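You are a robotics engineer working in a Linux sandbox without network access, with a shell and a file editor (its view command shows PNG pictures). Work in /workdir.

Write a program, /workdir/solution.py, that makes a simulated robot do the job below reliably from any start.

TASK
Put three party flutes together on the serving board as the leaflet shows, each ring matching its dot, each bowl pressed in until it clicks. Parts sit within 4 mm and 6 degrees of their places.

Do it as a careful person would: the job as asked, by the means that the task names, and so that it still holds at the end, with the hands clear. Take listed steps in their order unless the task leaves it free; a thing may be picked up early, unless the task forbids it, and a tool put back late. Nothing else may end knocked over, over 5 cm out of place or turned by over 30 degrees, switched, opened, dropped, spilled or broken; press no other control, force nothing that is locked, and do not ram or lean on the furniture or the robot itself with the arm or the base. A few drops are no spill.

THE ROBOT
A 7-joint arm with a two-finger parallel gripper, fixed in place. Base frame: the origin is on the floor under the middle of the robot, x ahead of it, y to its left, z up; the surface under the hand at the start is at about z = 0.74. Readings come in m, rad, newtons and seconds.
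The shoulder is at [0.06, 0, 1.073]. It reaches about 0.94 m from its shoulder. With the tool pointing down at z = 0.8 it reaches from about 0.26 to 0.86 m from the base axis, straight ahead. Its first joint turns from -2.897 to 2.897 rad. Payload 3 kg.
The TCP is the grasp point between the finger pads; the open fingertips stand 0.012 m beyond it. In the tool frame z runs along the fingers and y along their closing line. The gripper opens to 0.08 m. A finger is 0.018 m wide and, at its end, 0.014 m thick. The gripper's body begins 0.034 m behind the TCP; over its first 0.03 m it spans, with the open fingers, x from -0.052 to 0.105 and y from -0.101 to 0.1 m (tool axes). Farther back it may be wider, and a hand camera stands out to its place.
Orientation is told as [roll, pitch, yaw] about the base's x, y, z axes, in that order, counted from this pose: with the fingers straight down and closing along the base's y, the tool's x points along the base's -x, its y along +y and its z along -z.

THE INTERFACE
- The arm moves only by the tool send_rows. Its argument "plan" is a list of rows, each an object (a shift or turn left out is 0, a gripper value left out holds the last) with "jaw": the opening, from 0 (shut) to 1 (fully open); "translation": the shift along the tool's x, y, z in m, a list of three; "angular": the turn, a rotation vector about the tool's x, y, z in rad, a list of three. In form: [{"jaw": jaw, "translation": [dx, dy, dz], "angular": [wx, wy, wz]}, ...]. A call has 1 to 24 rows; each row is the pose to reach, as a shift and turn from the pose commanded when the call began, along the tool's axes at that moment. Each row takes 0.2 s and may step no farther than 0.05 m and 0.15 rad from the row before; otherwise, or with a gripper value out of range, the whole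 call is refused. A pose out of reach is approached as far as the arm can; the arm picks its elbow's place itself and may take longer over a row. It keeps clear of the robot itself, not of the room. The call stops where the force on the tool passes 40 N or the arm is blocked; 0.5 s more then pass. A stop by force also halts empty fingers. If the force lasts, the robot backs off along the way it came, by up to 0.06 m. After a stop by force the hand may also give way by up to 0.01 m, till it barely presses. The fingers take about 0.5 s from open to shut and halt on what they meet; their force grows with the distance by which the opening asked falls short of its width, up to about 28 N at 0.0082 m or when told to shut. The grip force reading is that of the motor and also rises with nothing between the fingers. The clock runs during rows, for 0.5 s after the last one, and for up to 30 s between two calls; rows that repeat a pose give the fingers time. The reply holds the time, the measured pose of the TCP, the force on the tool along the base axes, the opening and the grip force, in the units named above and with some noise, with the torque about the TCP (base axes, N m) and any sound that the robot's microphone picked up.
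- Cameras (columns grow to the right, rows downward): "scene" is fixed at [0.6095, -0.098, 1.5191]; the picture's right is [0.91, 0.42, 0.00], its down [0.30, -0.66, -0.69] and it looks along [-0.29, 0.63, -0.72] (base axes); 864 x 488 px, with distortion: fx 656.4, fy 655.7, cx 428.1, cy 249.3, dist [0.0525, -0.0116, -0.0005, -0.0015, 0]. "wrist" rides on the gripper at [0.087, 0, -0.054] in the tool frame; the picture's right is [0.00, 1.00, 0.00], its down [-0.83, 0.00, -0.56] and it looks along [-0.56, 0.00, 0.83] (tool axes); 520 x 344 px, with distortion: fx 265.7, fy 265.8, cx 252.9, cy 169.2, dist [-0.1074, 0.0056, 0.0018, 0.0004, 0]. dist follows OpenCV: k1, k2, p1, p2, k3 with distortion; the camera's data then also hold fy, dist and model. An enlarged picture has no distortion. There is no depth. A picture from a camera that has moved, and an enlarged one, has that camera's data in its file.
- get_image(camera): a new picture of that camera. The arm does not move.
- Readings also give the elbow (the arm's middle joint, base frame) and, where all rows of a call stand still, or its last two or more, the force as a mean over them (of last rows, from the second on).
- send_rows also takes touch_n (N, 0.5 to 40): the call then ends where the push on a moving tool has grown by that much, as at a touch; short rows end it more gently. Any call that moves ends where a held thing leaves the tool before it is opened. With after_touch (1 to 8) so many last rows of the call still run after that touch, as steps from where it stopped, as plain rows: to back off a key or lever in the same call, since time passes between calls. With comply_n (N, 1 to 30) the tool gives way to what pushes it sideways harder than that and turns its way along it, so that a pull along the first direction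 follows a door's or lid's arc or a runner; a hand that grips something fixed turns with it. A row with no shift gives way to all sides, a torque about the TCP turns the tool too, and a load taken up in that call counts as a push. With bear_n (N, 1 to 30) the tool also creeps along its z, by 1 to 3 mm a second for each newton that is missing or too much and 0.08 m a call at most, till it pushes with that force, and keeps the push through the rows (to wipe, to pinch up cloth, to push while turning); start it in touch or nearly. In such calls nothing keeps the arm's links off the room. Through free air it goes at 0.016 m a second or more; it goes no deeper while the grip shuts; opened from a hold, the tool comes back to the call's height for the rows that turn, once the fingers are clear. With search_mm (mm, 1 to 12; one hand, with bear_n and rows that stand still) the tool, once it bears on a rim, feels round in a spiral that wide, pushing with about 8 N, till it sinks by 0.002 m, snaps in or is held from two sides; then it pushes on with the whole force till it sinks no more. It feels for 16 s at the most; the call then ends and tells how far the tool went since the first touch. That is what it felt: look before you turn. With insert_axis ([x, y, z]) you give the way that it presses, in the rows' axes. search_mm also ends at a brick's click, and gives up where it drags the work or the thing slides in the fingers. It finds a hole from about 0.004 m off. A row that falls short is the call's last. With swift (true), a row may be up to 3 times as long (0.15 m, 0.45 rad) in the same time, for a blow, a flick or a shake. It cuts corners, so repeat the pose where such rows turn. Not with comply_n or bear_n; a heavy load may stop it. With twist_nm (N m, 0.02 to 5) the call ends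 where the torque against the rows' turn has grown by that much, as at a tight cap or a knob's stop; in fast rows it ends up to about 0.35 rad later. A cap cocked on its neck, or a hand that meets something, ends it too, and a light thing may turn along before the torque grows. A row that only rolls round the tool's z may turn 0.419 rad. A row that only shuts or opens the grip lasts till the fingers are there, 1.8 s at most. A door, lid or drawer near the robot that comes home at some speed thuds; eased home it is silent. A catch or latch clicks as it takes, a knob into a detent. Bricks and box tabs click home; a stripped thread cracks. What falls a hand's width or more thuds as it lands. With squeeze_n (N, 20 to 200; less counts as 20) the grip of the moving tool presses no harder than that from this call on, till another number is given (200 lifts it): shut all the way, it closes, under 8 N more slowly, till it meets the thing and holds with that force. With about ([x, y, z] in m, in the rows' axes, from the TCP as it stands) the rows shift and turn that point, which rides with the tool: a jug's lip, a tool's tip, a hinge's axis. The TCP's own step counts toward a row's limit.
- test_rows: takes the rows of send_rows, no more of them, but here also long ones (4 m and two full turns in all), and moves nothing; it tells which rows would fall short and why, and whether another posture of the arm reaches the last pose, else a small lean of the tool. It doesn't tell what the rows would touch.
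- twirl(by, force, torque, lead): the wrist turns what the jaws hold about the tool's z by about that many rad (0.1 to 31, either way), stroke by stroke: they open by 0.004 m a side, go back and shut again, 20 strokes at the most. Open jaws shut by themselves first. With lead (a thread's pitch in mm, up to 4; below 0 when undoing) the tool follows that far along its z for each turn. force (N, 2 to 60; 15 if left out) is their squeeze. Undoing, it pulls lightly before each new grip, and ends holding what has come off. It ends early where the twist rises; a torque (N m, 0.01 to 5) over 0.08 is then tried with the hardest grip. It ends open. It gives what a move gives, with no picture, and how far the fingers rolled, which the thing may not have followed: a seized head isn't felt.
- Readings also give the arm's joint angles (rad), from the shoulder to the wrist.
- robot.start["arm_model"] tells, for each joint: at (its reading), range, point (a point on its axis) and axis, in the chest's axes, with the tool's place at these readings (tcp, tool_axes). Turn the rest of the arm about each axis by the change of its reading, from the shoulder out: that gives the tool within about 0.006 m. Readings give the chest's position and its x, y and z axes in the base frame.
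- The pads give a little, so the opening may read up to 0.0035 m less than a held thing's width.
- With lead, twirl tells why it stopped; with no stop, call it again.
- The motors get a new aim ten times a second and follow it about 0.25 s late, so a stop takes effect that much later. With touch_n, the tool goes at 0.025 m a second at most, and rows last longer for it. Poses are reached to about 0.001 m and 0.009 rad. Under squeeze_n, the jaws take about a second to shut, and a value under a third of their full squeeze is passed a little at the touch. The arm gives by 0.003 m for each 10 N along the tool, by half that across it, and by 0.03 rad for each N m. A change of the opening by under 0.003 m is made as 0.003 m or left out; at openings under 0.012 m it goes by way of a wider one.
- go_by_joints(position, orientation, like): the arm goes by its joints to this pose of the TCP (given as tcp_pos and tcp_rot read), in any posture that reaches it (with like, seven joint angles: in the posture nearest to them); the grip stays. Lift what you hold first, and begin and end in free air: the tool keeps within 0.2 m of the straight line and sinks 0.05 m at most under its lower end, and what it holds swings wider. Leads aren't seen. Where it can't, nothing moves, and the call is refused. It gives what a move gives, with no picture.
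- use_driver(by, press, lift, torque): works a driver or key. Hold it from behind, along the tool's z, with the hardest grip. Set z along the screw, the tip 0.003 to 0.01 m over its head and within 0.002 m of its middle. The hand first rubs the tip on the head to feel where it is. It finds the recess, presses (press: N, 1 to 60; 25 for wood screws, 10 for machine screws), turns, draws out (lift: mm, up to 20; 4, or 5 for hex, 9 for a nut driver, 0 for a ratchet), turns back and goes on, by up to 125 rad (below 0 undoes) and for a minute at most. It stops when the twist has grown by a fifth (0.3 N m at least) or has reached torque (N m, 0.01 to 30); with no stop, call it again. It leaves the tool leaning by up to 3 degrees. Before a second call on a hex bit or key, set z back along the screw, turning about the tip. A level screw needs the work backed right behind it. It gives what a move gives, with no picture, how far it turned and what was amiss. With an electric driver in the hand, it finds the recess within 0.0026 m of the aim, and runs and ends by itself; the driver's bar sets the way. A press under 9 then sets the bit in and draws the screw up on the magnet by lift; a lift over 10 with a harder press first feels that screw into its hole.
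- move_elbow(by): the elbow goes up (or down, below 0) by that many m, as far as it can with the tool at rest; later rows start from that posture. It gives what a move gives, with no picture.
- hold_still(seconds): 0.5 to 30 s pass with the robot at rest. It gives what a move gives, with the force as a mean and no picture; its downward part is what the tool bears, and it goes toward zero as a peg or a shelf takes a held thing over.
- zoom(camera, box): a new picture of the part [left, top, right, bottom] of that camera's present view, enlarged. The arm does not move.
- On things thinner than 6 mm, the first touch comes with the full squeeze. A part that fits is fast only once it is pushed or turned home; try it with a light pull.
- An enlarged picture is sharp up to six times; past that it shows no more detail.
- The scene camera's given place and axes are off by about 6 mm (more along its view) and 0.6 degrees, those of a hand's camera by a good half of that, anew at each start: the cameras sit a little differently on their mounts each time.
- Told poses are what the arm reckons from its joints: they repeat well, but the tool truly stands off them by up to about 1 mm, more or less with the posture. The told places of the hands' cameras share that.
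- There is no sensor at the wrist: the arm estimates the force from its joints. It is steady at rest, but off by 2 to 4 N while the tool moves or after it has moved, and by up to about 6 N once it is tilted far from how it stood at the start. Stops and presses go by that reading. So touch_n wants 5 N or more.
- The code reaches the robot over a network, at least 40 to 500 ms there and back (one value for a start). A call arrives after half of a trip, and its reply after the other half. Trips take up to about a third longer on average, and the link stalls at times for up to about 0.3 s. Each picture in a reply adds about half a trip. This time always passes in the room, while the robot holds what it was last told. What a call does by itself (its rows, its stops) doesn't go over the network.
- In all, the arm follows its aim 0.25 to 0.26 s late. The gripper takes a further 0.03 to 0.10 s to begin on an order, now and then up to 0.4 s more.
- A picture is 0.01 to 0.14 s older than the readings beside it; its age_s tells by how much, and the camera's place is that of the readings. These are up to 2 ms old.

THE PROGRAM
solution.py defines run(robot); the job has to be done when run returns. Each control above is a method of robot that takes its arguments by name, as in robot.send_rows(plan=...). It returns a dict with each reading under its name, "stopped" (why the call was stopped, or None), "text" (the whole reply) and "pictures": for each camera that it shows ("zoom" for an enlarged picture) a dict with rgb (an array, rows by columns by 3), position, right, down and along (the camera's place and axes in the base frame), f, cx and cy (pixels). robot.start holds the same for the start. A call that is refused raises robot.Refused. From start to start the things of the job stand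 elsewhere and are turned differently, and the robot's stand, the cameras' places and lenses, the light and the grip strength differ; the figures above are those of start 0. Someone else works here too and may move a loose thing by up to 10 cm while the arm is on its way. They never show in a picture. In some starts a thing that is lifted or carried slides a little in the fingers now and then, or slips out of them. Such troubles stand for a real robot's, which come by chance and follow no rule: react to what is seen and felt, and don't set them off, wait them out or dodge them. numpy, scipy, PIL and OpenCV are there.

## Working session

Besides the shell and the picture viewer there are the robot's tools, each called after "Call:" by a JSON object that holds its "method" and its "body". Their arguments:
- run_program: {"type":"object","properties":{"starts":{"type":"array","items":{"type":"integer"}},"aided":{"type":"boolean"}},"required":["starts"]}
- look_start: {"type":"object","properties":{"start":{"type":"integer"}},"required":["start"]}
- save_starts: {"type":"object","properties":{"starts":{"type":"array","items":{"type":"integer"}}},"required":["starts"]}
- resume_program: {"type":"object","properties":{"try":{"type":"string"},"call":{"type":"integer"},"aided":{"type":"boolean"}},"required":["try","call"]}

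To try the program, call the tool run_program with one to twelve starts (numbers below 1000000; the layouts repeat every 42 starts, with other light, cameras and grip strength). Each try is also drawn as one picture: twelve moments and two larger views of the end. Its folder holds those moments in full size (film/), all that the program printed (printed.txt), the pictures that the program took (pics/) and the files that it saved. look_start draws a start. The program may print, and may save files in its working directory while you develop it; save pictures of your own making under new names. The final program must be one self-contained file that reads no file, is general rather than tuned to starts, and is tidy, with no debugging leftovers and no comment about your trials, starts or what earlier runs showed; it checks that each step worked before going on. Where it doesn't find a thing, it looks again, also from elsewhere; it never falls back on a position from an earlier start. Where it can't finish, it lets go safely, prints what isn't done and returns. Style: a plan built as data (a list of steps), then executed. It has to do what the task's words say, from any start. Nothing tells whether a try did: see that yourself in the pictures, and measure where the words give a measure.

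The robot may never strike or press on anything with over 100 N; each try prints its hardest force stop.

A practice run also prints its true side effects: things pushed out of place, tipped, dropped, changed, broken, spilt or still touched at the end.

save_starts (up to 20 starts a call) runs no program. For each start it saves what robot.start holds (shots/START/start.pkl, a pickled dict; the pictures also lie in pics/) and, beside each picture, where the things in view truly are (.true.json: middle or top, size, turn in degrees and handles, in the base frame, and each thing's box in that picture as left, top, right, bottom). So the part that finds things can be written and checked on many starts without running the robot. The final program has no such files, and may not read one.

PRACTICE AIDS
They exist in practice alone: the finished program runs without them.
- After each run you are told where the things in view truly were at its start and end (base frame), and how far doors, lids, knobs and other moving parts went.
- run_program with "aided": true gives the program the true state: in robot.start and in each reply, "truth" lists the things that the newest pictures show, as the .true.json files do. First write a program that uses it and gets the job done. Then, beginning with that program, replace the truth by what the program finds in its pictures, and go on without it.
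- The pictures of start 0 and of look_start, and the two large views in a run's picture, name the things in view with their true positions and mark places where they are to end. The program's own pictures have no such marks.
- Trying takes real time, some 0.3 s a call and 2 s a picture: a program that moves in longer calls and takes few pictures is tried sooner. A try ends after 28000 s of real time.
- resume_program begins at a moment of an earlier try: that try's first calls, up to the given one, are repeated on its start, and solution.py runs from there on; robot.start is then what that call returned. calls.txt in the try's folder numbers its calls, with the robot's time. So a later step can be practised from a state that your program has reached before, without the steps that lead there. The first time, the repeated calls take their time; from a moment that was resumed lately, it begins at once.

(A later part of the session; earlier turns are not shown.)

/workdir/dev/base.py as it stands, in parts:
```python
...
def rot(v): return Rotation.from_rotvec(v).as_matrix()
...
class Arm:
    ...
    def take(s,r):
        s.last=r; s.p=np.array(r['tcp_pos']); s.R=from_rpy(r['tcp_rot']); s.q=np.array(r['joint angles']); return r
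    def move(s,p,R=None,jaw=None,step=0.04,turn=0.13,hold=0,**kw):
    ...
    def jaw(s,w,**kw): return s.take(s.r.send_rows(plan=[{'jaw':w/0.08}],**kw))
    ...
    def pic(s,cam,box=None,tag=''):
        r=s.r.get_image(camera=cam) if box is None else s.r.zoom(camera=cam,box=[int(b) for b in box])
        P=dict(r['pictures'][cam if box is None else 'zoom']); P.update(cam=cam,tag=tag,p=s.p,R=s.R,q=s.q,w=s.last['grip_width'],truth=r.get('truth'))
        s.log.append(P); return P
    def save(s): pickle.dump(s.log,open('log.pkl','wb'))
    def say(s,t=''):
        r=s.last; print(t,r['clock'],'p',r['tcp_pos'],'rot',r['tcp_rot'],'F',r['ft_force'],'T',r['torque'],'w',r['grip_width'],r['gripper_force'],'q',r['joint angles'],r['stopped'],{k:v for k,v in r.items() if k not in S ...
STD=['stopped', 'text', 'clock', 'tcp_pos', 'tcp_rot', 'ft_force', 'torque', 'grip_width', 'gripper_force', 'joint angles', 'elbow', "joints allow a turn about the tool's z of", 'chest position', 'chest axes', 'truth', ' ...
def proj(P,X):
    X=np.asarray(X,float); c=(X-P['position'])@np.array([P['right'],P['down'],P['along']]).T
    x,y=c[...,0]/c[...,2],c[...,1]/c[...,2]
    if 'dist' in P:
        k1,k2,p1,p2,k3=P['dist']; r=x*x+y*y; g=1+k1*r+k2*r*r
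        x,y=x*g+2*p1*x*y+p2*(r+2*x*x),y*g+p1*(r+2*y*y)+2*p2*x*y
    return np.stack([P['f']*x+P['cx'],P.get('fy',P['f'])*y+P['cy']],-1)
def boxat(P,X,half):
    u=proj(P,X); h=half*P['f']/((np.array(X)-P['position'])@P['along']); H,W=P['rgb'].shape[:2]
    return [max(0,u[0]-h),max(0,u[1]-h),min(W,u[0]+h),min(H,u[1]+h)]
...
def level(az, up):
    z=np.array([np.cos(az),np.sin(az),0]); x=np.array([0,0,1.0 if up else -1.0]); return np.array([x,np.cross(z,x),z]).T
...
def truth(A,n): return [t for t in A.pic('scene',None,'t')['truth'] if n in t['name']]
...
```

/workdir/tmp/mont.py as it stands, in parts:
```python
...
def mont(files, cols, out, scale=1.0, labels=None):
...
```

View /workdir/tmp/m1.png

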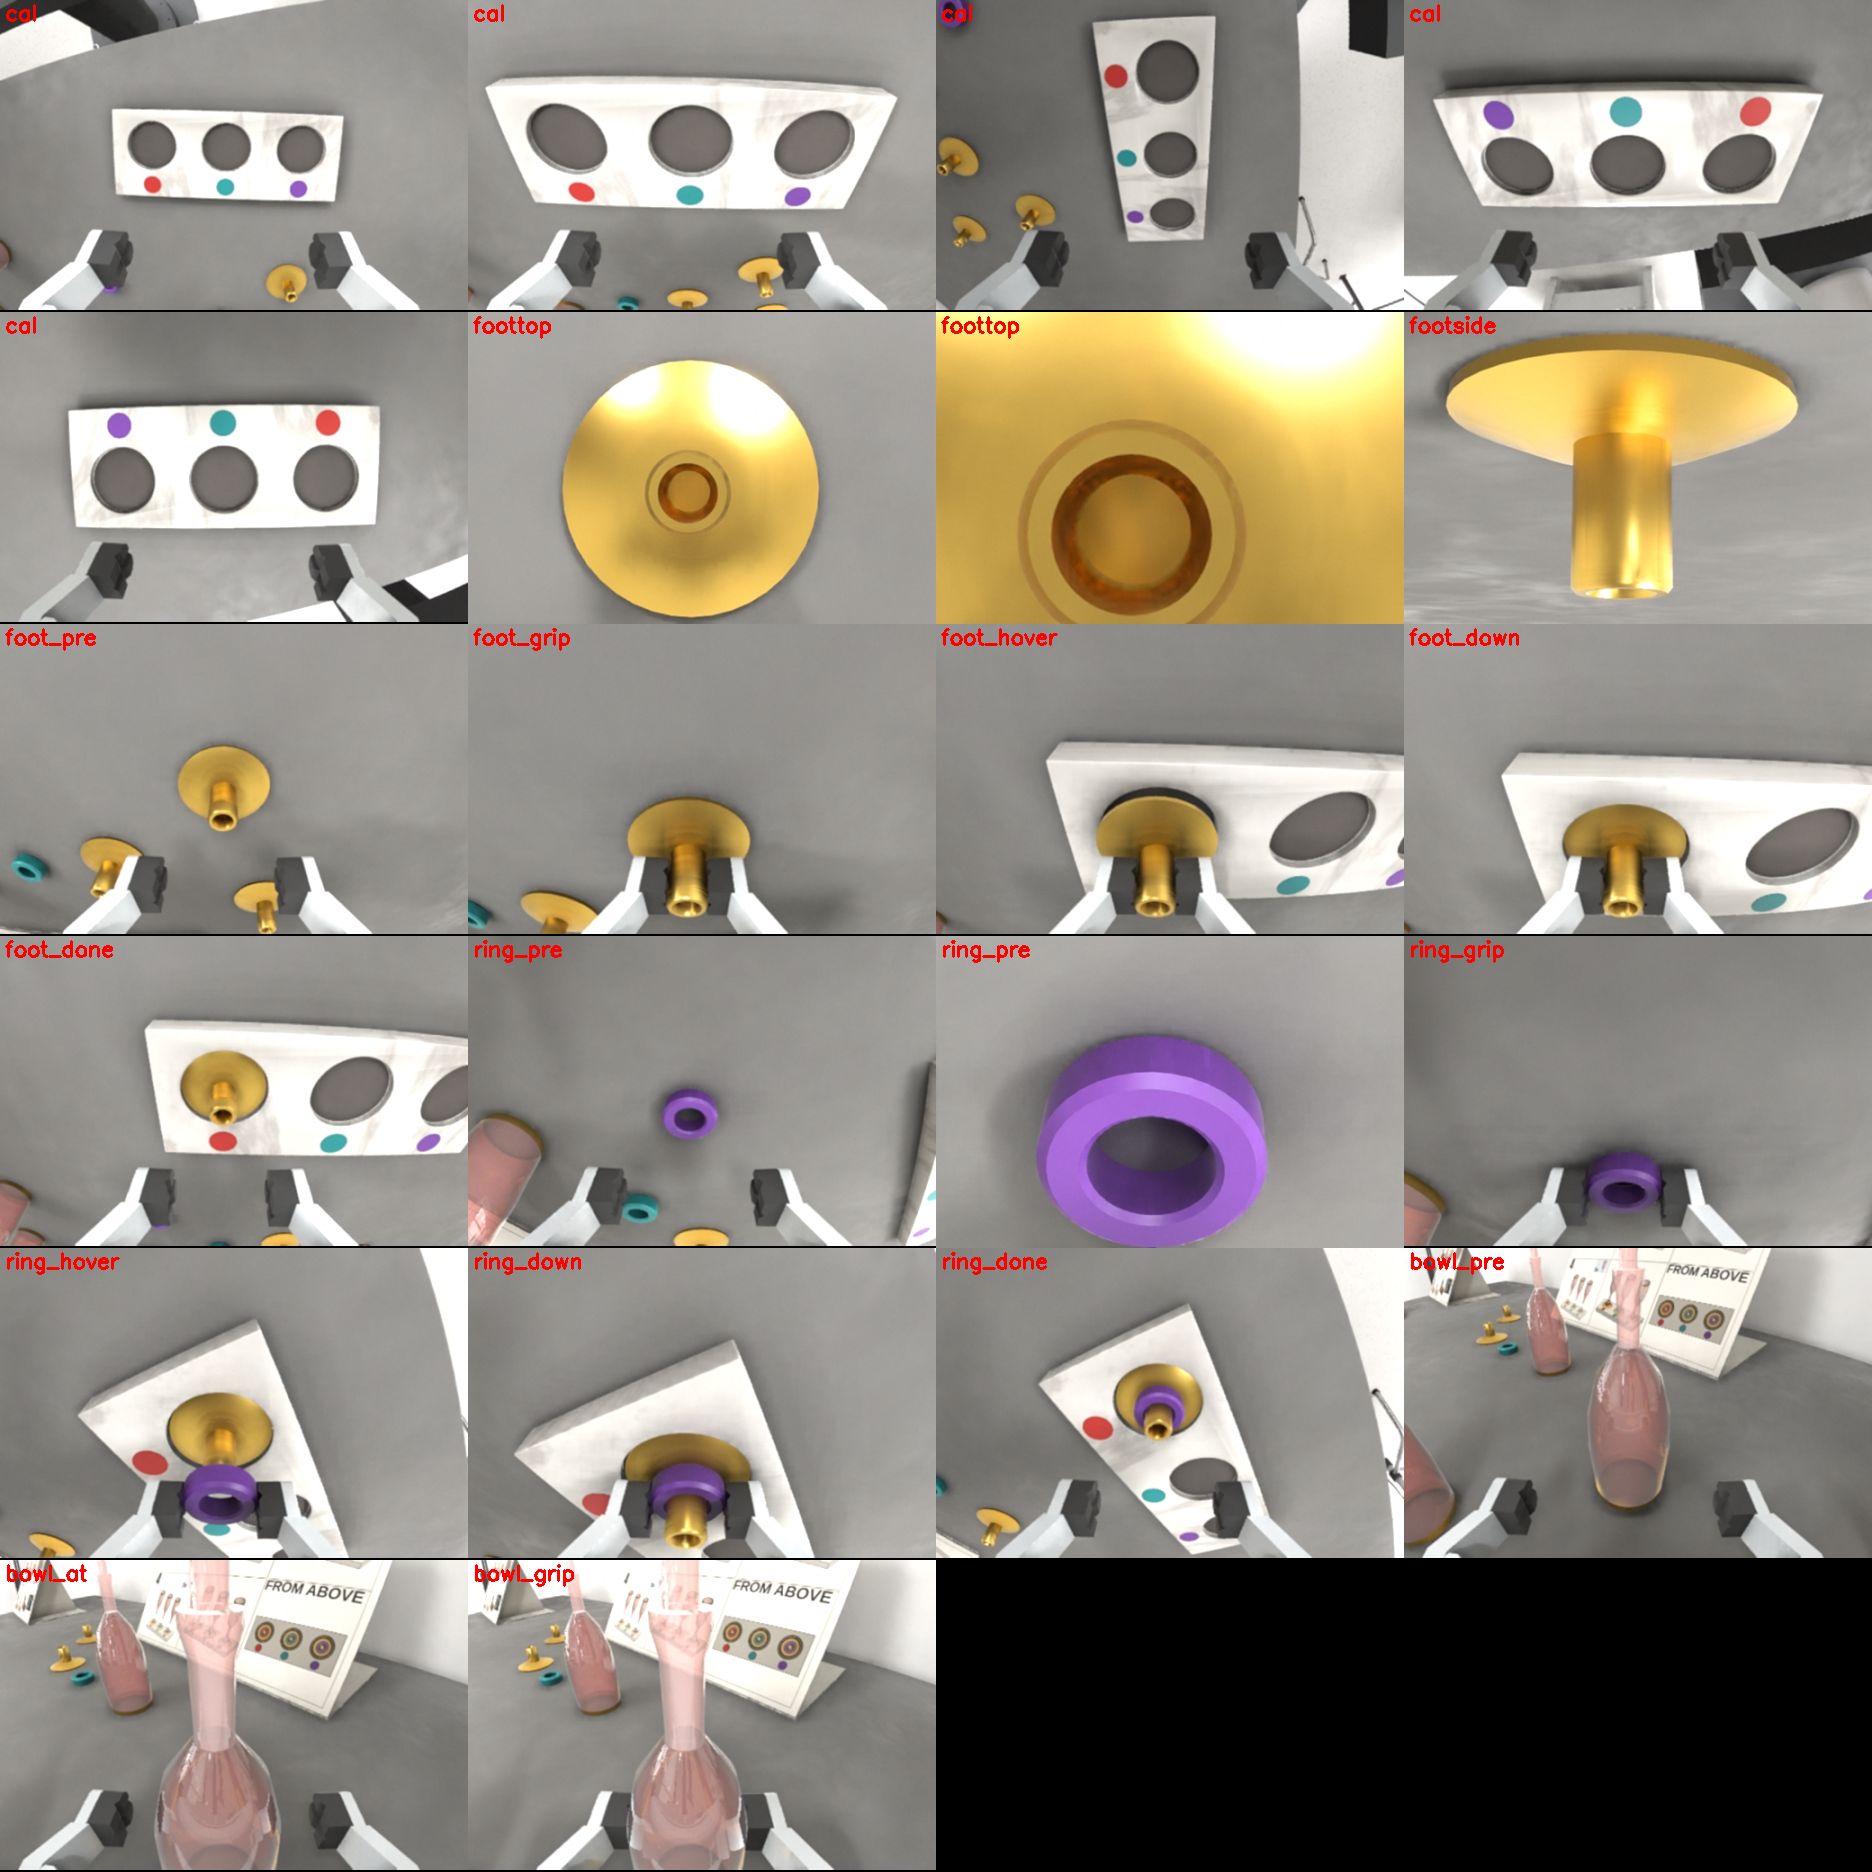

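```bash
cd /workdir; cat > dev/e4.py <<'E'
def run(robot):
  print(robot.start.keys())
  if 'arm_model' not in robot.start: robot.start['arm_model']=pickle.load(open('/workdir/shots/5/start.pkl','rb'))['arm_model']
  A=Arm(robot)
  try:
    S=A.pic('scene',None,'t'); rec=np.array([0.39,0.1765,0.758])
    A.move([0.5,0.0,1.05],level(1.5,1)); A.say('over')
    A.move(A.p,A.R@rot([0,0,-1.6])); R=level(1.5,0); A.move(A.p,R); A.say('flip'); A.pic('wrist',None,'bowl_flip')
    top=rec+(0.026+0.093)*Z
    A.move(top+0.1*Z,R); A.move(top+0.01*Z,R); A.move(top+0.006*Z,R); A.say('hover'); A.pic('wrist',None,'bowl_hover'); A.pic('wrist',[130,0,380,165],'bowl_hover'); A.pic('scene',boxat(S,rec+0.03*Z,0.07),'bowl_hover'); print(truth(A,'bowl'))
    for k in range(11):
        r=A.take(robot.send_rows(plan=[{'translation':[0.002,0,0]}])); print(k,round(A.p[2]-top[2],4),r['ft_force'],r['grip_width'],[(k,v) for k,v in r.items() if k not in STD])
        if k in (5,10): A.pic('wrist',None,'bowl_in')
    print(truth(A,'bowl'))
    for k in range(3):
        r=A.take(robot.send_rows(plan=[{'translation':[0.002,0,0]}])); print(k,round(A.p[2]-top[2],4),r['ft_force'],r['grip_width'],[(k,v) for k,v in r.items() if k not in STD])
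    print(truth(A,'bowl'))
    A.jaw(0.08); A.say('open'); A.move(A.p-0.07*R[:,2]); A.pic('wrist',None,'done'); A.pic('scene',boxat(S,rec+0.03*Z,0.07),'done');print(truth(A,'bowl'))
  finally: A.save()
E
cat dev/base.py dev/e4.py > solution.py
```

```text
(no output)
```

Call:
{"method": "resume_program", "body": {"try": "runs/009_start5", "call": 69, "aided": true}}

```text
start 5: the program ran to its end; ended at 100 s after 35 calls; force stops 0; side effects: none; picture: runs/010_start5/film.png
truly, at the start (base frame, m): serving board middle [0.42, 0.26, 0.749], turned 77.0 degrees; flute foot middle [0.754, 0.318, 0.756], turned 87.0 degrees; red marker ring middle [0.444, -0.275, 0.745], turned 173.0 degrees; flute foot middle [0.674, 0.201, 0.756], turned 16.0 degrees; teal marker ring middle [0.671, 0.111, 0.745], turned 162.0 degrees; flute foot middle [0.616, 0.307, 0.756], turned -30.0 degrees; purple marker ring middle [0.572, 0.057, 0.745], turned 50.0 degrees; flute bowl middle [0.505, -0.125, 0.816], turned -75.0 degrees; flute bowl middle [0.629, -0.205, 0.816], turned -51.0 degrees; flute bowl middle [0.69, 0.0, 0.816], turned -68.0 degrees
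truly, at the end (base frame, m): serving board middle [0.42, 0.26, 0.749], turned 77.0 degrees; flute foot middle [0.754, 0.318, 0.756], turned 87.0 degrees; red marker ring middle [0.444, -0.275, 0.745], turned 173.0 degrees; teal marker ring middle [0.671, 0.111, 0.745], turned 162.0 degrees; flute foot middle [0.391, 0.177, 0.768], turned -28.0 degrees; purple marker ring middle [0.39, 0.177, 0.765], turned 50.0 degrees; flute bowl middle [0.505, -0.125, 0.816], turned -75.0 degrees; flute bowl middle [0.391, 0.177, 0.848], turned -180.0 degrees; flute bowl middle [0.69, 0.0, 0.816], turned -68.0 degrees
2.69, 1.571, 1.628, -3.033] None {}
[{'name': 'flute bowl', 'centre': [0.505, -0.125, 0.816], 'size': [0.048, 0.048, 0.152], 'yaw': -75.0, 'tilt': 180, 'foot_top_z': [0.74, 0.892]}, {'name': 'flute bowl', 'centre': [0.39, 0.177, 0.866], 'size': [0.048, 0.048, 0.152], 'yaw': 180.0, 'tilt': 0, 'foot_top_z': [0.79, 0.942]}, {'name': 'flute bowl', 'centre': [0.69, 0.0, 0.816], 'size': [0.048, 0.048, 0.152], 'yaw': -68.0, 'tilt': 180, 'foot_top_z': [0.74, 0.892]}]
0 0.0044 [-5.2, -1.0, 1.0] 0.044 []
1 0.0022 [-5.8, -1.3, 1.4] 0.044 []
2 0.0002 [-5.8, -0.9, 1.4] 0.044 []
3 -0.0018 [-5.0, -0.6, 1.5] 0.044 []
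4 -0.004 [-4.9, -0.7, 1.2] 0.044 []
5 -0.006 [-4.2, -0.4, 1.4] 0.044 []
6 -0.008 [-4.1, -0.4, 1.8] 0.044 []
7 -0.0097 [-3.7, 0.1, 1.7] 0.044 []
8 -0.011 [-4.2, 0.0, 4.2] 0.044 []
9 -0.0113 [-4.5, -0.3, 10.4] 0.044 []
10 -0.0115 [-5.2, -0.8, 16.5] 0.044 []
[{'name': 'flute bowl', 'centre': [0.505, -0.125, 0.816], 'size': [0.048, 0.048, 0.152], 'yaw': -75.0, 'tilt': 180, 'foot_top_z': [0.74, 0.892]}, {'name': 'flute bowl', 'centre': [0.391, 0.177, 0.849], 'size': [0.048, 0.048, 0.152], 'yaw': 180.0, 'tilt': 0, 'foot_top_z': [0.773, 0.925]}, {'name': 'flute bowl', 'centre': [0.69, 0.0, 0.816], 'size': [0.048, 0.048, 0.152], 'yaw': -68.0, 'tilt': 180, 'foot_top_z': [0.74, 0.892]}]
0 -0.0124 [-5.4, -0.7, 20.6] 0.044 [('heard', 'snap')]
1 -0.0127 [-4.9, 0.0, 27.1] 0.044 []
2 -0.0145 [-4.1, -0.5, 26.9] 0.044 []
[{'name': 'flute bowl', 'centre': [0.505, -0.125, 0.816], 'size': [0.048, 0.048, 0.152], 'yaw': -75.0, 'tilt': 180, 'foot_top_z': [0.74, 0.892]}, {'name': 'flute bowl', 'centre': [0.391, 0.177, 0.848], 'size': [0.048, 0.048, 0.152], 'yaw': -180.0, 'tilt': 0, 'foot_top_z': [0.771, 0.924]}, {'name': 'flute bowl', 'centre': [0.69, 0.0, 0.816], 'size': [0.048, 0.048, 0.152], 'yaw': -68.0, 'tilt': 180, 'foot_top_z': [0.74, 0.892]}]
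open 98.7 p [0.3914, 0.1774, 0.8626] rot [-2.545, -1.56, -2.239] F [-4.0, 0.8, 1.6] T [-0.06, 0.32, -0.52] w 0.0799 0.0 q [0.07, 0.433, -0.154, 2.651, 1.578, 1.644, -3.086] None {'mean force': [-4.0, 0.82, 1.81]}
[{'name': 'flute bowl', 'centre': [0.505, -0.125, 0.816], 'size': [0.048, 0.048, 0.152], 'yaw': -75.0, 'tilt': 180, 'foot_top_z': [0.74, 0.892]}, {'name': 'flute bowl', 'centre': [0.391, 0.177, 0.848], 'size': [0.048, 0.048, 0.152], 'yaw': -180.0, 'tilt': 0, 'foot_top_z': [0.772, 0.924]}, {'name': 'flute bowl', 'centre': [0.69, 0.0, 0.816], 'size': [0.048, 0.048, 0.152], 'yaw': -68.0, 'tilt': 180, 'foot_top_z': [0.74, 0.892]}]
```

```bash
cd /workdir; head -c 400 runs/010_start5/printed.txt; cat > tmp/v3.py <<'E'
import sys; sys.path[:0]=['dev','tmp']
from base import *; from mont import mont
L=[P for P in pickle.load(open(sys.argv[1]+'/log.pkl','rb')) if P['tag']!='t']
mont([cv2.resize(P['rgb'][...,::-1],None,fx=520/P['rgb'].shape[1],fy=520/P['rgb'].shape[1]) for P in L],4,'tmp/m1.png',0.9,[P['tag'] for P in L])
E
python3 tmp/v3.py runs/010_start5
```

```text
dict_keys(['stopped', 'text', 'clock', 'tcp_pos', 'tcp_rot', 'ft_force', 'torque', 'grip_width', 'gripper_force', 'joint angles', 'elbow', "joints allow a turn about the tool's z of", 'chest position', 'chest axes', 'truth', 'pictures', 'arm_model'])
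over 75.0 p [0.5003, 0.0001, 1.0504] rot [-0.164, 1.565, -1.808] F [-1.8, 0.8, 1.6] T [-0.08, 0.46, -0.23] w 0.044 28.1 q [-0.115, 0.147, -0.389, 2.3
```

View /workdir/tmp/m1.png

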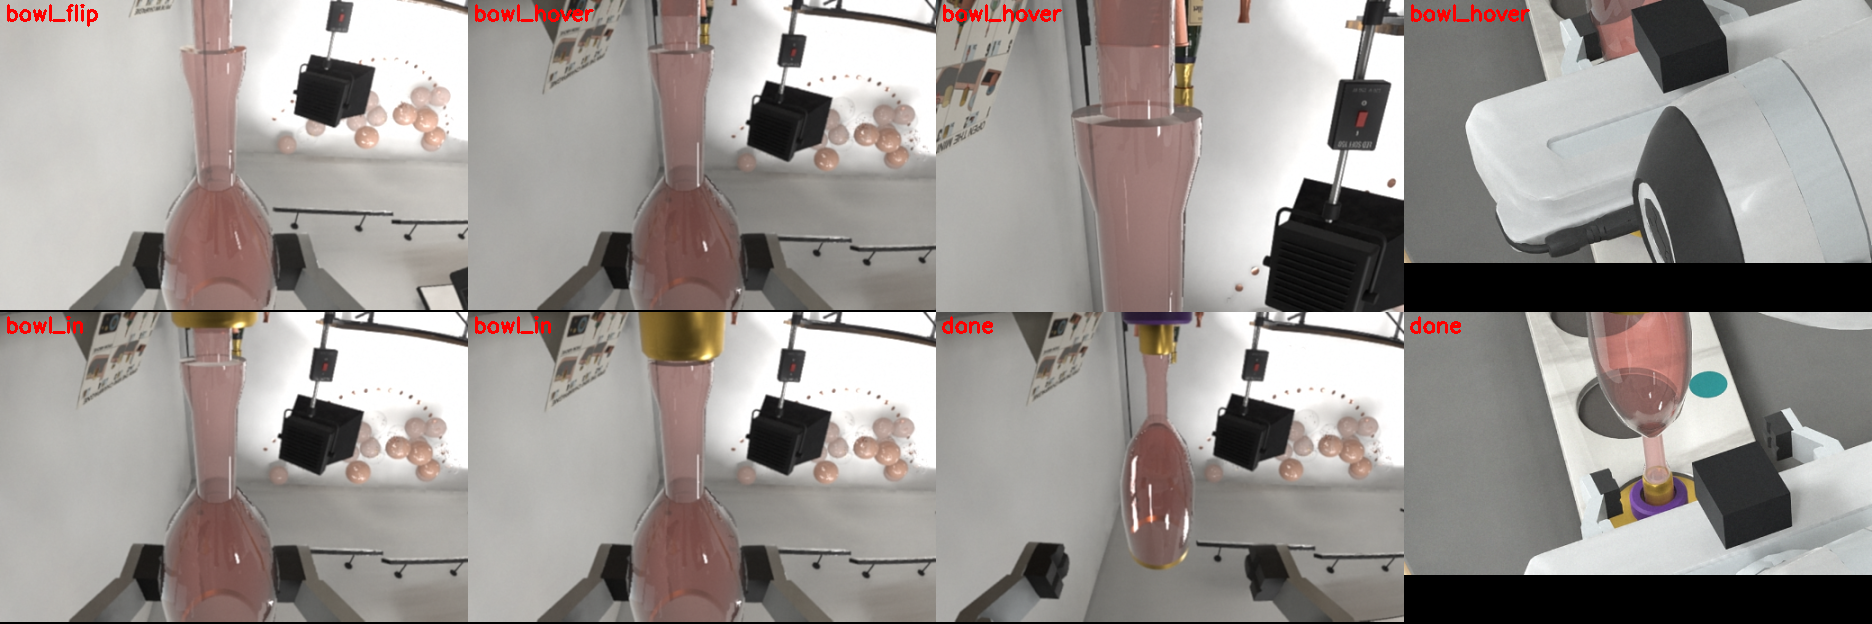

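```bash
cd /workdir; cat > tmp/c1.py <<'E'
import sys,json,os; sys.path[:0]=['dev','tmp']
from base import *
np.set_printoptions(precision=4,suppress=True,linewidth=200)
L=[P for r in ('009_start5','010_start5') for P in pickle.load(open(f'runs/{r}/log.pkl','rb')) if P['cam']=='wrist']
M=np.array([np.r_[P['R'].T@(P['position']-P['p']),P['R'].T@P['along']] for P in L]); print(M.mean(0),M.std(0)); print(M[[0,3,8,10,19,21,23,26]])
def ray(P,u,z):
    d=np.array([P['right'],P['down'],P['along']]).T@[(u[0]-P['cx'])/P['f'],(u[1]-P['cy'])/P['f'],1]; return P['position']+d*(z-P['position'][2])/d[2]
for s,u in ((1,(783,262)),(3,(793,368)),(12,(700,478)),(13,(850,418)),(5,(45,388)),(0,(20,330))):
    print('pole',s,ray(pickle.load(open(f'shots/{s}/start.pkl','rb'))['pictures']['scene'],u,0.745))
H={}
for s in range(42):
  for c in ('scene','wrist'):
    f=f'shots/{s}/pics/000_{c}.true.json'
    if not os.path.exists(f): continue
    im=pickle.load(open(f'shots/{s}/start.pkl','rb'))['pictures'][c]['rgb'].astype(np.float32)
    px=im.reshape(-1,3); px=px[(px.max(1)<240)&(px.min(1)>40)]; g=np.median(px/px.mean(1,keepdims=True),0)
    H.setdefault('gain',[]).append(g)
    hsv=cv2.cvtColor(cv2.GaussianBlur(im/g/255,(0,0),0.7),cv2.COLOR_RGB2HSV)
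    for t in json.load(open(f))['things']:
        if 'box' not in t or t['name'].split()[-1] not in('foot','ring','bowl'): continue
        l,tp,r,b=t['box']
        if l<0 or tp<0 or r>im.shape[1] or b>im.shape[0]: continue
        p=hsv[tp:b,l:r].reshape(-1,3); n=len(p); p=p[p[:,1]>0.2]
        if len(p)<0.3*n: continue
        h=(p[:,0]+40)%360-40
        H.setdefault(t['name'],[]).append(np.r_[np.percentile(h,[15,50,85]),np.percentile(p[:,1],[25,50,95]),np.median(p[:,2])])
for k,v in H.items(): print(k,len(v)); print(np.percentile(v,[3,50,97],axis=0).round(2))
E
python3 tmp/c1.py
```

```text
[ 0.0868  0.0002 -0.0535 -0.5624 -0.0005  0.8269] [0.0004 0.0004 0.0003 0.0007 0.0007 0.0005]
[[ 0.0867 -0.0001 -0.0532 -0.5622 -0.0007  0.827 ]
 [ 0.0858  0.0002 -0.0536 -0.5624 -0.0009  0.827 ]
 [ 0.0871 -0.0001 -0.0536 -0.5615 -0.0002  0.8274]
 [ 0.087  -0.0001 -0.0535 -0.5608 -0.0008  0.828 ]
 [ 0.0864 -0.0005 -0.054  -0.5639  0.0003  0.8258]
 [ 0.0865 -0.0007 -0.0539 -0.563   0.0004  0.8265]
 [ 0.0866  0.0007 -0.0538 -0.563  -0.0009  0.8265]
 [ 0.0866  0.0003 -0.0532 -0.564  -0.0008  0.8257]]
pole 1 [-0.1938  0.1697  0.745 ]
pole 3 [-0.1858  0.161   0.745 ]
pole 12 [-0.1664  0.1559  0.745 ]
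pole 13 [-0.1692  0.1554  0.745 ]
pole 5 [-0.176   0.1569  0.745 ]
pole 0 [-0.17   0.175  0.745]
gain 44
[[0.95 0.99 0.91]
 [1.02 1.   0.97]
 [1.09 1.02 1.04]]
flute foot 104
[[38.88 40.45 41.44  0.43  0.57  0.73  0.46]
 [39.85 41.85 42.87  0.5   0.6   0.78  0.6 ]
 [41.04 42.97 43.61  0.56  0.62  0.81  0.77]]
red marker ring 41
[[-0.19  0.63  1.31  0.27  0.41  0.69  0.37]
 [ 0.69  1.44  2.15  0.49  0.61  0.78  0.5 ]
 [ 1.46  2.21  3.77  0.54  0.64  0.91  0.62]]
teal marker ring 36
[[180.28 182.2  183.42   0.38   0.5    0.65   0.32]
 [182.26 183.24 184.21   0.43   0.55   0.75   0.4 ]
 [183.05 183.82 185.01   0.49   0.61   0.84   0.55]]
purple marker ring 38
[[ 24.73 267.03 267.83   0.27   0.32   0.54   0.33]
 [267.65 268.81 269.81   0.4    0.48   0.62   0.43]
 [269.   269.84 271.85   0.43   0.51   0.77   0.6 ]]
flute bowl 81
[[ 1.01  3.14  6.06  0.22  0.25  0.29  0.38]
 [ 2.56  4.58  8.97  0.23  0.26  0.34  0.48]
 [ 4.11  6.47 35.23  0.24  0.28  0.61  0.62]]
```

```bash
cd /workdir; cat > tmp/c2.py <<'E'
import sys,json,os; sys.path[:0]=['dev','tmp']
from base import *
from scipy.optimize import least_squares
np.set_printoptions(precision=4,suppress=True,linewidth=200)
L=[P for r in ('009_start5',) for P in pickle.load(open(f'runs/{r}/log.pkl','rb')) if P['cam']=='wrist' and P['tag'] in('cal','foot_done','foot_hover','ring_hover','ring_done')]
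def dots(b): return np.array([b[0],b[1],b[3]])+np.array([[-.088,-.037,0],[0,-.037,0],[.088,-.037,0]])*[b[4],1,1]@rot([0,0,b[2]]).T
b0=np.array([0.42,0.26,np.radians(77),0.758,1])
a=np.linspace(0,2*np.pi,48,endpoint=False); circ=0.011*np.c_[np.cos(a),np.sin(a),0*a]
obs=[]
for P in L:
    hsv=cv2.cvtColor(P['rgb'].astype(np.float32)/255,cv2.COLOR_RGB2HSV)
    for i,h in enumerate((1,183,269)):
        u=proj(P,dots(b0)[i]); m=((np.abs((hsv[...,0]-h+180)%360-180)<15)&(hsv[...,1]>0.28)).astype(np.uint8)
        n,l,st,c=cv2.connectedComponentsWithStats(m)
        ar=cv2.contourArea(proj(P,dots(b0)[i]+circ).astype(np.float32))
        for k in range(1,n):
            if np.linalg.norm(c[k]-u)<15 and 0.93<st[k,4]/ar<1.3 and st[k,0]+st[k,2]<519: obs.append((P,i,c[k]))
print(len(obs))
C0=np.array([[0,1,0],[-0.8267,0,-0.5627],[-0.5627,0,0.8267]]).T
for mode in (0,1):
  for free in (0,1):
    def res(x):
        out=[]
        for P,i,c in obs:
            Rc,pc=(np.array([P['right'],P['down'],P['along']]).T,P['position']) if mode==0 else (P['R']@C0,P['p']+P['R']@[0.0868,0.0002,-0.0535])
            Q=dict(P); Q['position']=pc+Rc@x[:3]; Q['right'],Q['down'],Q['along']=(Rc@rot(x[3:6])).T
            u=proj(Q,dots(x[6:])[i]+circ); v=np.roll(u,-1,0); cr=u[:,0]*v[:,1]-u[:,1]*v[:,0]; m=((u+v)*cr[:,None]).sum(0)/3/cr.sum()
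            out+=list((m-c)*((dots(x[6:])[i]-pc)@Q['along'])/P['f']*1000)
        return np.r_[out,x[:3]/0.004*0.2,x[3:6]/0.006*0.2,(x[9]-0.758)*(1 if free else 1e5),(x[10]-1)*(1 if free else 1e5)]
    r=least_squares(res,np.r_[np.zeros(6),b0],x_scale=1e-3); print(mode,free,'rms',r.fun[:-8].std().round(3),'tool',C0@r.x[:3],r.x[3:])
E
python3 tmp/c2.py
```

```text
8
0 0 rms 0.064 tool [0.0036 0.0033 0.0025] [-0.002  -0.0009 -0.0038  0.4365  0.2615  1.1709  0.758   1.    ]
0 1 rms 0.062 tool [0.0035 0.0034 0.0022] [-0.0013 -0.001  -0.0039  0.434   0.2615  1.1975  0.7583  1.    ]
1 0 rms 0.105 tool [0.0032 0.0032 0.003 ] [-0.0027 -0.0014 -0.0007  0.4159  0.2594  1.3937  0.758   1.    ]
1 1 rms 0.061 tool [0.0029 0.0033 0.0018] [-0.0001 -0.0017 -0.0009  0.4149  0.2592  1.4036  0.759   1.    ]
```

```bash
cd /workdir; sed -i 's/0.93<st/0.8<st/; s/^print(len(obs))/print(len(obs),[(o[0]["tag"],o[1]) for o in obs][-6:])/' tmp/c2.py; python3 tmp/c2.py
```

```text
22 [('foot_done', 0), ('foot_done', 1), ('foot_done', 2), ('ring_hover', 0), ('ring_done', 0), ('ring_done', 1)]
0 0 rms 0.099 tool [0.0031 0.0033 0.0029] [-0.0015 -0.0007 -0.0055  0.42    0.2603  1.3452  0.758   1.    ]
0 1 rms 0.096 tool [0.0031 0.0033 0.0026] [-0.001  -0.0008 -0.0054  0.42    0.2603  1.3451  0.7583  0.9996]
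1 0 rms 0.171 tool [0.0028 0.0031 0.0032] [-0.0017 -0.0011 -0.0031  0.4207  0.2604  1.3437  0.758   1.    ]
1 1 rms 0.122 tool [0.0025 0.0033 0.0021] [ 0.0007 -0.0018 -0.0028  0.4206  0.2604  1.3434  0.759   0.9983]
```

```bash
cd /workdir; mkdir -p src; cat > src/a_head.py <<'E'
"""Put three party flutes together on the serving board.

The leaflet's order is kept: the feet go into the board's recesses, each ring goes
over the foot beside the dot of its colour, and the bowls, which stand upside down,
are taken from the side, turned over and pressed in until they click.

Lengths are in metres, angles in radians and forces in newtons.
"""
import itertools
import warnings
from dataclasses import dataclass, replace
from functools import cached_property, lru_cache

import cv2
import numpy as np
from scipy import ndimage
from scipy.optimize import least_squares
from scipy.spatial.transform import Rotation

UP = np.array([0.0, 0.0, 1.0])
FINGERS_DOWN = np.diag([-1.0, 1.0, -1.0])
COLOURS = ("red", "teal", "purple")


class Setback(Exception):
    """A step did not go as planned and has to be taken up again."""


# ---------------------------------------------------------------- geometry

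def unit(vector):
    return np.asarray(vector, float) / np.linalg.norm(vector)


def heading(angle):
    return np.array([np.cos(angle), np.sin(angle), 0.0])


def bearing(vector):
    return np.arctan2(vector[1], vector[0])


def full_circle(count):
    return np.linspace(-np.pi, np.pi, count, endpoint=False)


def turn(vector):
    return cv2.Rodrigues(np.asarray(vector, float))[0]


def turn_vector(matrix):
    return Rotation.from_matrix(matrix).as_rotvec()


def angle_between(a, b):
    return np.arctan2(np.linalg.norm(np.cross(a, b)), a @ b)


def square_to(axis):
    return unit(np.cross(axis, np.eye(3)[np.abs(axis).argmin()]))


def least_turn(a, b):
    """The smallest rotation that takes direction a to direction b."""
    about = np.cross(a, b)
    about = unit(about) if np.linalg.norm(about) > 1e-9 else square_to(a)
    return turn(about * angle_between(a, b))


def to_segment(points, a, b):
    share = np.clip((points - a) @ (b - a) / ((b - a) @ (b - a)), 0, 1)
    return np.linalg.norm(points - a - np.outer(share, b - a), axis=1)


def hull(points):
    return points[cv2.convexHull(points.astype(np.float32), returnPoints=False)[:, 0]]


def edge_normals(polygon):
    edges = np.roll(polygon, -1, axis=0) - polygon
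    return edges[:, ::-1] * [1, -1] / np.linalg.norm(edges, axis=1, keepdims=True)


def outside(polygons, points):
    """Signed distance of plane points from a union of convex polygons."""
    distances = []
    for polygon in polygons:
        normals = edge_normals(polygon)
        distances.append((points @ normals.T - (normals * polygon).sum(1)).max(1))
    return np.min(distances, axis=0)


def disc(radius):
    return cv2.getStructuringElement(cv2.MORPH_ELLIPSE, (2 * radius + 1,) * 2)


def paint(mask, polygon, value=1, grow=0):
    corners = np.round(np.clip(polygon, -2e4, 2e4)).astype(np.int32)
    cv2.fillConvexPoly(mask, corners, value)
    if grow:
        cv2.polylines(mask, [corners], True, value, int(2 * grow))


@dataclass(eq=False)
class Pose:
    """A frame: its origin, and its axes as columns."""
    place: np.ndarray
    axes: np.ndarray

    def out(self, points):
        return np.asarray(points) @ self.axes.T + self.place

    def into(self, points):
        return (np.asarray(points) - self.place) @ self.axes

    def inverse(self):
        return Pose(-self.place @ self.axes, self.axes.T)

    def shifted(self, by):
        return Pose(self.place + by, self.axes)

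    def line_to(self, goal, stride=0.04, swing=0.12):
        """Evenly spaced poses that lead from here to the goal."""
        shift, spin = goal.place - self.place, turn_vector(goal.axes @ self.axes.T)
        count = int(max(np.linalg.norm(shift) / stride, np.linalg.norm(spin) / swing)) + 1
        return [Pose(self.place + shift * share, turn(spin * share) @ self.axes)
                for share in np.arange(1, count + 1) / count]


# ---------------------------------------------------------------- the things of the job

class Shape:
    """A turned shape made of convex pieces, each a list of (height, radius) in mm."""

    def __init__(self, waist, *pieces):
        self.waist = waist / 1000          # height of the thickest place
        self.pieces = [np.array(piece) / 1000 for piece in pieces]
        self.length, self.radius = np.vstack(self.pieces).max(0)
        self.sections = [hull(np.vstack([piece, piece * [1, -1]])) for piece in self.pieces]


SHAPES = {
    "dot": Shape(0, [(0, 11), (0.1, 11)]),
    "foot": Shape(3, [(0, 28.5), (2.4, 28.5), (8, 7.9)], [(6, 7.9), (31.3, 7.9), (32, 7.2)]),
    "ring": Shape(5.5, [(0, 14.3), (1.2, 15.5), (9.8, 15.5), (11, 14.3)]),
    "bowl": Shape(45, [(0, 23), (12, 23.7), (30, 24), (50, 24), (60, 23.5), (70, 22), (80, 19.6),
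                       (90, 16), (100, 10.5), (107, 6)],
                  [(104, 5.3), (131, 5.3)],
                  [(130, 5.3), (136, 6.7), (140, 6.7)],
                  [(138, 3.75), (150.5, 3.75), (152, 2.3)]),
}
PARTS = {("foot", "gold"): 3, ("bowl", "pink"): 3, **{("ring", colour): 1 for colour in COLOURS}}
PIN_LENGTH = 0.012
RING_REST = 0.008                          # height of a ring's underside on its foot


@dataclass(eq=False)
class Thing:
    """A turned thing. A bowl's axis runs from its rim to its pin."""
    kind: str
    colour: str
    base: np.ndarray
    axis: np.ndarray

    @property
    def shape(self):
        return SHAPES[self.kind]

    @property
    def middle(self):
        return self.at(self.shape.waist)

    def at(self, height):
        return self.base + height * self.axis

    def moved(self, by):
        return replace(self, base=by.out(self.base), axis=by.axes @ self.axis)

    def surface(self, count):
        """Points round each convex piece."""
        across, angles = square_to(self.axis), full_circle(count)
        circle = np.outer(np.cos(angles), across) + np.outer(np.sin(angles), np.cross(self.axis, across))
        return [np.vstack([self.at(height) + radius * circle for height, radius in piece])
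                for piece in self.shape.pieces]

    def distance(self, points):
        offsets = points - self.base
        heights = offsets @ self.axis
        radii = np.sqrt(np.maximum((offsets ** 2).sum(1) - heights ** 2, 0))
        return outside(self.shape.sections, np.column_stack([heights, radii]))


@dataclass(eq=False)
class Board:
    """The serving board. Its frame lies in the middle of its top, x along its length."""
    frame: Pose
    colours: tuple

    SIZE = np.array([0.270, 0.104, 0.018])
    PITCH, DOT_Y, RECESS_Y, RECESS_RADIUS, RECESS_DEPTH = 0.088, -0.037, 0.0105, 0.0293, 0.006

    def spot(self, colour, y, z=0.0):
        return self.frame.out([(self.colours.index(colour) - 1) * self.PITCH, y, z])

    @cached_property
    def dots(self):
        return [Thing("dot", colour, self.spot(colour, self.DOT_Y), UP) for colour in self.colours]

    def seat(self, kind, colour):
        """The part as it is to end at the dot of this colour."""
        floor = self.spot(colour, self.RECESS_Y, -self.RECESS_DEPTH)
        if kind == "foot":
            return Thing(kind, "gold", floor, UP)
        if kind == "ring":
            return Thing(kind, colour, floor + RING_REST * UP, UP)
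        rim = SHAPES["foot"].length + SHAPES["bowl"].length - PIN_LENGTH
        return Thing(kind, "pink", floor + rim * UP, -UP)

    def nudged(self, shift, angle):
        return replace(self, frame=Pose(self.frame.place + shift, turn(angle * UP) @ self.frame.axes))

    def corners(self):
        signs = np.array(list(itertools.product((-0.5, 0.5), (-0.5, 0.5), (-1, 0))))
        return self.frame.out(signs * self.SIZE)

    def distance(self, points):
        beyond = np.abs(self.frame.into(points) + UP * self.SIZE / 2) - self.SIZE / 2
        return np.linalg.norm(np.maximum(beyond, 0), axis=-1) + np.minimum(beyond.max(-1), 0)


E
cat > src/c_arm.py <<'E'
# ---------------------------------------------------------------- the arm's model

OPEN = 0.08
LENS = np.array([0.087, 0.0, -0.054])      # the wrist camera in the tool frame
LENS_SLANT = 0.598                         # between the camera's view and the tool's z
POST = np.array([[-0.175, 0.16, 0.7], [-0.175, 0.16, 1.7]])     # on the robot's own stand

# The hand as boxes in the tool frame: the ranges of x, y and z.
HAND = [((-0.025, 0.025), (-0.102, 0.102), (-0.060, -0.034)),
        ((-0.032, 0.032), (-0.104, 0.104), (-0.140, -0.060)),
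        ((-0.052, -0.028), (-0.018, 0.018), (-0.082, -0.041)),
        ((0.030, 0.072), (-0.006, 0.006), (-0.100, -0.068)),
        ((0.070, 0.105), (-0.015, 0.015), (-0.077, -0.040))]
WRIST = np.array([[0, 0, z, 0.048] for z in np.linspace(-0.25, -0.125, 6)])


def hand_boxes(opening):
    boxes = list(HAND)
    for side in (-1, 1):
        for half_width, inner, outer, z in ((0.009, 0, 0.015, (-0.007, 0.012)),
                                            (0.0105, 0.008, 0.027, (-0.034, -0.007))):
            y = (side * (opening / 2 + inner), side * (opening / 2 + outer))
            boxes.append(((-half_width, half_width), y, z))
    return boxes


@lru_cache(maxsize=32)
def hand_skin(opening):
    """Points about a centimetre apart all over the hand, in the tool frame."""
    skin = []
    for box in hand_boxes(opening):
        lines = [np.linspace(a, b, int(abs(b - a) / 0.013) + 2) for a, b in box]
        lattice = np.stack(np.meshgrid(*lines, indexing="ij"), axis=-1)
        on_skin = np.ones(lattice.shape[:3], bool)
        on_skin[1:-1, 1:-1, 1:-1] = False
        skin.append(lattice[on_skin])
    return np.vstack(skin)


def hand_balls(pose, opening, held=None):
    """The hand and what it holds as rows of (x, y, z, radius)."""
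    points = np.vstack([hand_skin(round(opening, 3))] + (held.surface(10) if held else []))
    balls = np.vstack([np.pad(points, ((0, 0), (0, 1))), WRIST])
    return np.column_stack([pose.out(balls[:, :3]), balls[:, 3]])


def turns(axis, angles):
    return Rotation.from_rotvec(np.outer(angles, axis)).as_matrix()


def angle_about(axis, a, b):
    return np.arctan2(np.cross(a, b) @ axis, (a * b).sum(-1) - (a @ axis) * (b @ axis))


def two_turns(first, second, a, b, branch):
    """Angles x and y with turn(x * first) @ turn(y * second) @ a = b, and where they exist."""
    cosine, normal = first @ second, np.cross(first, second)
    u = (b @ first - cosine * (a @ second)) / (1 - cosine ** 2)
    v = (a @ second - cosine * (b @ first)) / (1 - cosine ** 2)
    rest = ((a * a).sum(-1) - u ** 2 - v ** 2 - 2 * u * v * cosine) / (normal @ normal)
    between = np.outer(u, first) + np.outer(v, second) + np.outer(branch * np.sqrt(rest.clip(0)), normal)
    return angle_about(first, between, b), angle_about(second, a, between), rest > 0


class Arm:
    """The arm's kinematics and bulk."""

    def __init__(self, start):
        model = start["arm_model"]
        chest = Pose(np.array(start["chest position"]), np.array(start["chest axes"]).T)
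        self.zero = np.array(model["at"])
        self.low, self.high = np.array(model["range"]).T
        self.low[3] = max(self.low[3], 0.5)        # the elbow is not to be stretched,
        self.high[5] = min(self.high[5], 2.4)      # nor the hand folded onto the forearm
        self.points = chest.out(model["point"])
        self.axes = np.array([unit(chest.axes @ axis) for axis in model["axis"]])
        self.rest = Pose(chest.out(model["tcp"]), turn(turn_vector(chest.axes @ np.array(model["tool_axes"]).T)))
        shoulder, _, upper, elbow, wrist = self.points[:5]
        hinge, along, side = self.axes[3:6]
        self.links = [(2, np.linspace(shoulder, upper, 5)[2:], 0.07),
                      (3, np.linspace(elbow - 0.055 * hinge, elbow + 0.055 * hinge, 2), 0.07),
                      (4, np.linspace(wrist - 0.3 * along, wrist, 7), 0.06),
                      (4, np.linspace(wrist - 0.18 * along, wrist, 5) + 0.075 * side, 0.058)]

    def frames(self, joints):
        """How each link has moved from where the model was told."""
        frames, frame = [], Pose(np.zeros(3), np.eye(3))
        for point, axis, angle in zip(self.points, self.axes, joints - self.zero):
            spin = turn(axis * angle)
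            frame = Pose(frame.out(point - spin @ point), frame.axes @ spin)
            frames.append(frame)
        return frames

    def tool(self, joints):
        last = self.frames(joints)[-1]
        return Pose(last.out(self.rest.place), last.axes @ self.rest.axes)

    def balls(self, joints):
        frames = self.frames(joints)
        return np.vstack([np.column_stack([frames[link].out(centres), np.full(len(centres), radius)])
                          for link, centres, radius in self.links])

    def leeway(self, joints):
        return np.minimum(joints - self.low, self.high - joints)

    def own_gap(self, joints, hand):
        """How far the hand and the forearm keep from the rest of the robot."""
        links, shoulder = self.balls(joints), self.points[0]
        upper = self.frames(joints)[2].out(self.points[2])
        tests = [(np.vstack([hand, links[-9:]]), shoulder - 0.3 * UP, shoulder, 0.13),
                 (hand, shoulder, upper, 0.09),
                 (np.vstack([hand, links]), *POST, 0.04)]
        return min((to_segment(balls[:, :3], a, b) - balls[:, 3]).min() - radius for balls, a, b, radius in tests)

    def postures(self, pose):
        """The joint angles that reach a pose, solved for a sweep of the last joint."""
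        sweep = np.linspace(self.low[6], self.high[6], 100) - self.zero[6]
        d7, wrist_branch, shoulder_branch = (grid.ravel() for grid in np.meshgrid(sweep, (-1, 1), (-1, 1)))
        axes, (shoulder, _, _, elbow, wrist, _, flange) = self.axes, self.points
        whole = pose.axes @ self.rest.axes.T
        six = whole @ turns(axes[6], -d7)
        back = shoulder - pose.place - whole @ (flange - self.rest.place) - six @ (wrist - flange)
        fore, upper = wrist - elbow, shoulder - elbow
        cosine = (fore @ fore + upper @ upper - (back ** 2).sum(1)) / (2 * np.sqrt((fore @ fore) * (upper @ upper)))
        d4 = angle_about(axes[3], fore, upper) - np.arccos(cosine.clip(-1, 1))
        d5, d6, solved = two_turns(axes[4], axes[5], np.einsum("nji,nj->ni", six, back),
                                   turns(axes[3], -d4) @ upper - fore, wrist_branch)
        three = six @ turns(axes[5], -d6) @ turns(axes[4], -d5) @ turns(axes[3], -d4)
        d1, d2, _ = two_turns(axes[0], axes[1], axes[2], three @ axes[2], shoulder_branch)
        d3 = angle_about(axes[2], axes[3], turns(axes[1], -d2) @ turns(axes[0], -d1) @ three @ axes[3])
        middle = (self.low + self.high) / 2
        joints = self.zero + np.column_stack([d1, d2, d3, d4, d5, d6, d7])
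        joints = (joints - middle + np.pi) % (2 * np.pi) - np.pi + middle
        return joints[solved & (np.abs(cosine) < 1) & (self.leeway(joints).min(1) > 0.08)]

    def follow(self, joints, poses):
        """The postures along these poses when the joints move as little as they can, or None."""
        path = []
        for pose in poses:
            for _ in range(8):
                frames = self.frames(joints)
                place = frames[-1].out(self.rest.place)
                miss = np.r_[pose.place - place, turn_vector(pose.axes @ (frames[-1].axes @ self.rest.axes).T)]
                if np.abs(miss).max() < 3e-4:
                    break
                axes = np.array([frame.axes @ axis for frame, axis in zip(frames, self.axes)])
                levers = place - np.array([frame.out(point) for frame, point in zip(frames, self.points)])
                rates = np.hstack([np.cross(axes, levers), axes])
                joints = joints + rates @ np.linalg.solve(rates.T @ rates + 1e-5 * np.eye(6), miss)
            else:
                return None
            if self.leeway(joints).min() < 0.03:
                return None
            path.append(joints)
        return path


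E
cat > dev/e5.py <<'E'
def sight(point, yaw, elevation, distance):
    axes = turn(yaw * UP) @ FINGERS_DOWN @ turn([0, elevation + LENS_SLANT - np.pi / 2, 0])
    along = axes @ [-np.sin(LENS_SLANT), 0, np.cos(LENS_SLANT)]
    return Pose(point - distance * along - axes @ LENS, axes)
def run(robot):
    import pickle
    arm=Arm(robot.start); r=robot.start; log=[]
    P=r['pictures']['scene']; c=P['position']+P['along']*(0.74-P['position'][2])/P['along'][2]; b=bearing(c)
    log.append(dict(P,cam='scene',state={k:v for k,v in r.items() if k!='pictures'}))
    for a in (b+0.55,b,b-0.55):
        now=Pose(np.array(r['tcp_pos']),Rotation.from_euler('xyz',r['tcp_rot']).as_matrix()@FINGERS_DOWN)
        up=now.shifted(UP*max(0,1.12-now.place[2]))
        poses=now.line_to(up)+up.line_to(sight(0.62*heading(a)+0.74*UP,a,1.3,0.5),0.048,0.145)
        r=robot.send_rows(plan=[{'translation':now.into(p.place).tolist(),'angular':turn_vector(now.axes.T@p.axes).tolist()} for p in poses[:24]])
        log.append(dict(robot.get_image(camera='wrist')['pictures']['wrist'],cam='wrist',state=r))
    pickle.dump(log,open('log.pkl','wb'))
E
cat src/a_head.py src/c_arm.py dev/e5.py > solution.py
```

```text
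(no output)
```

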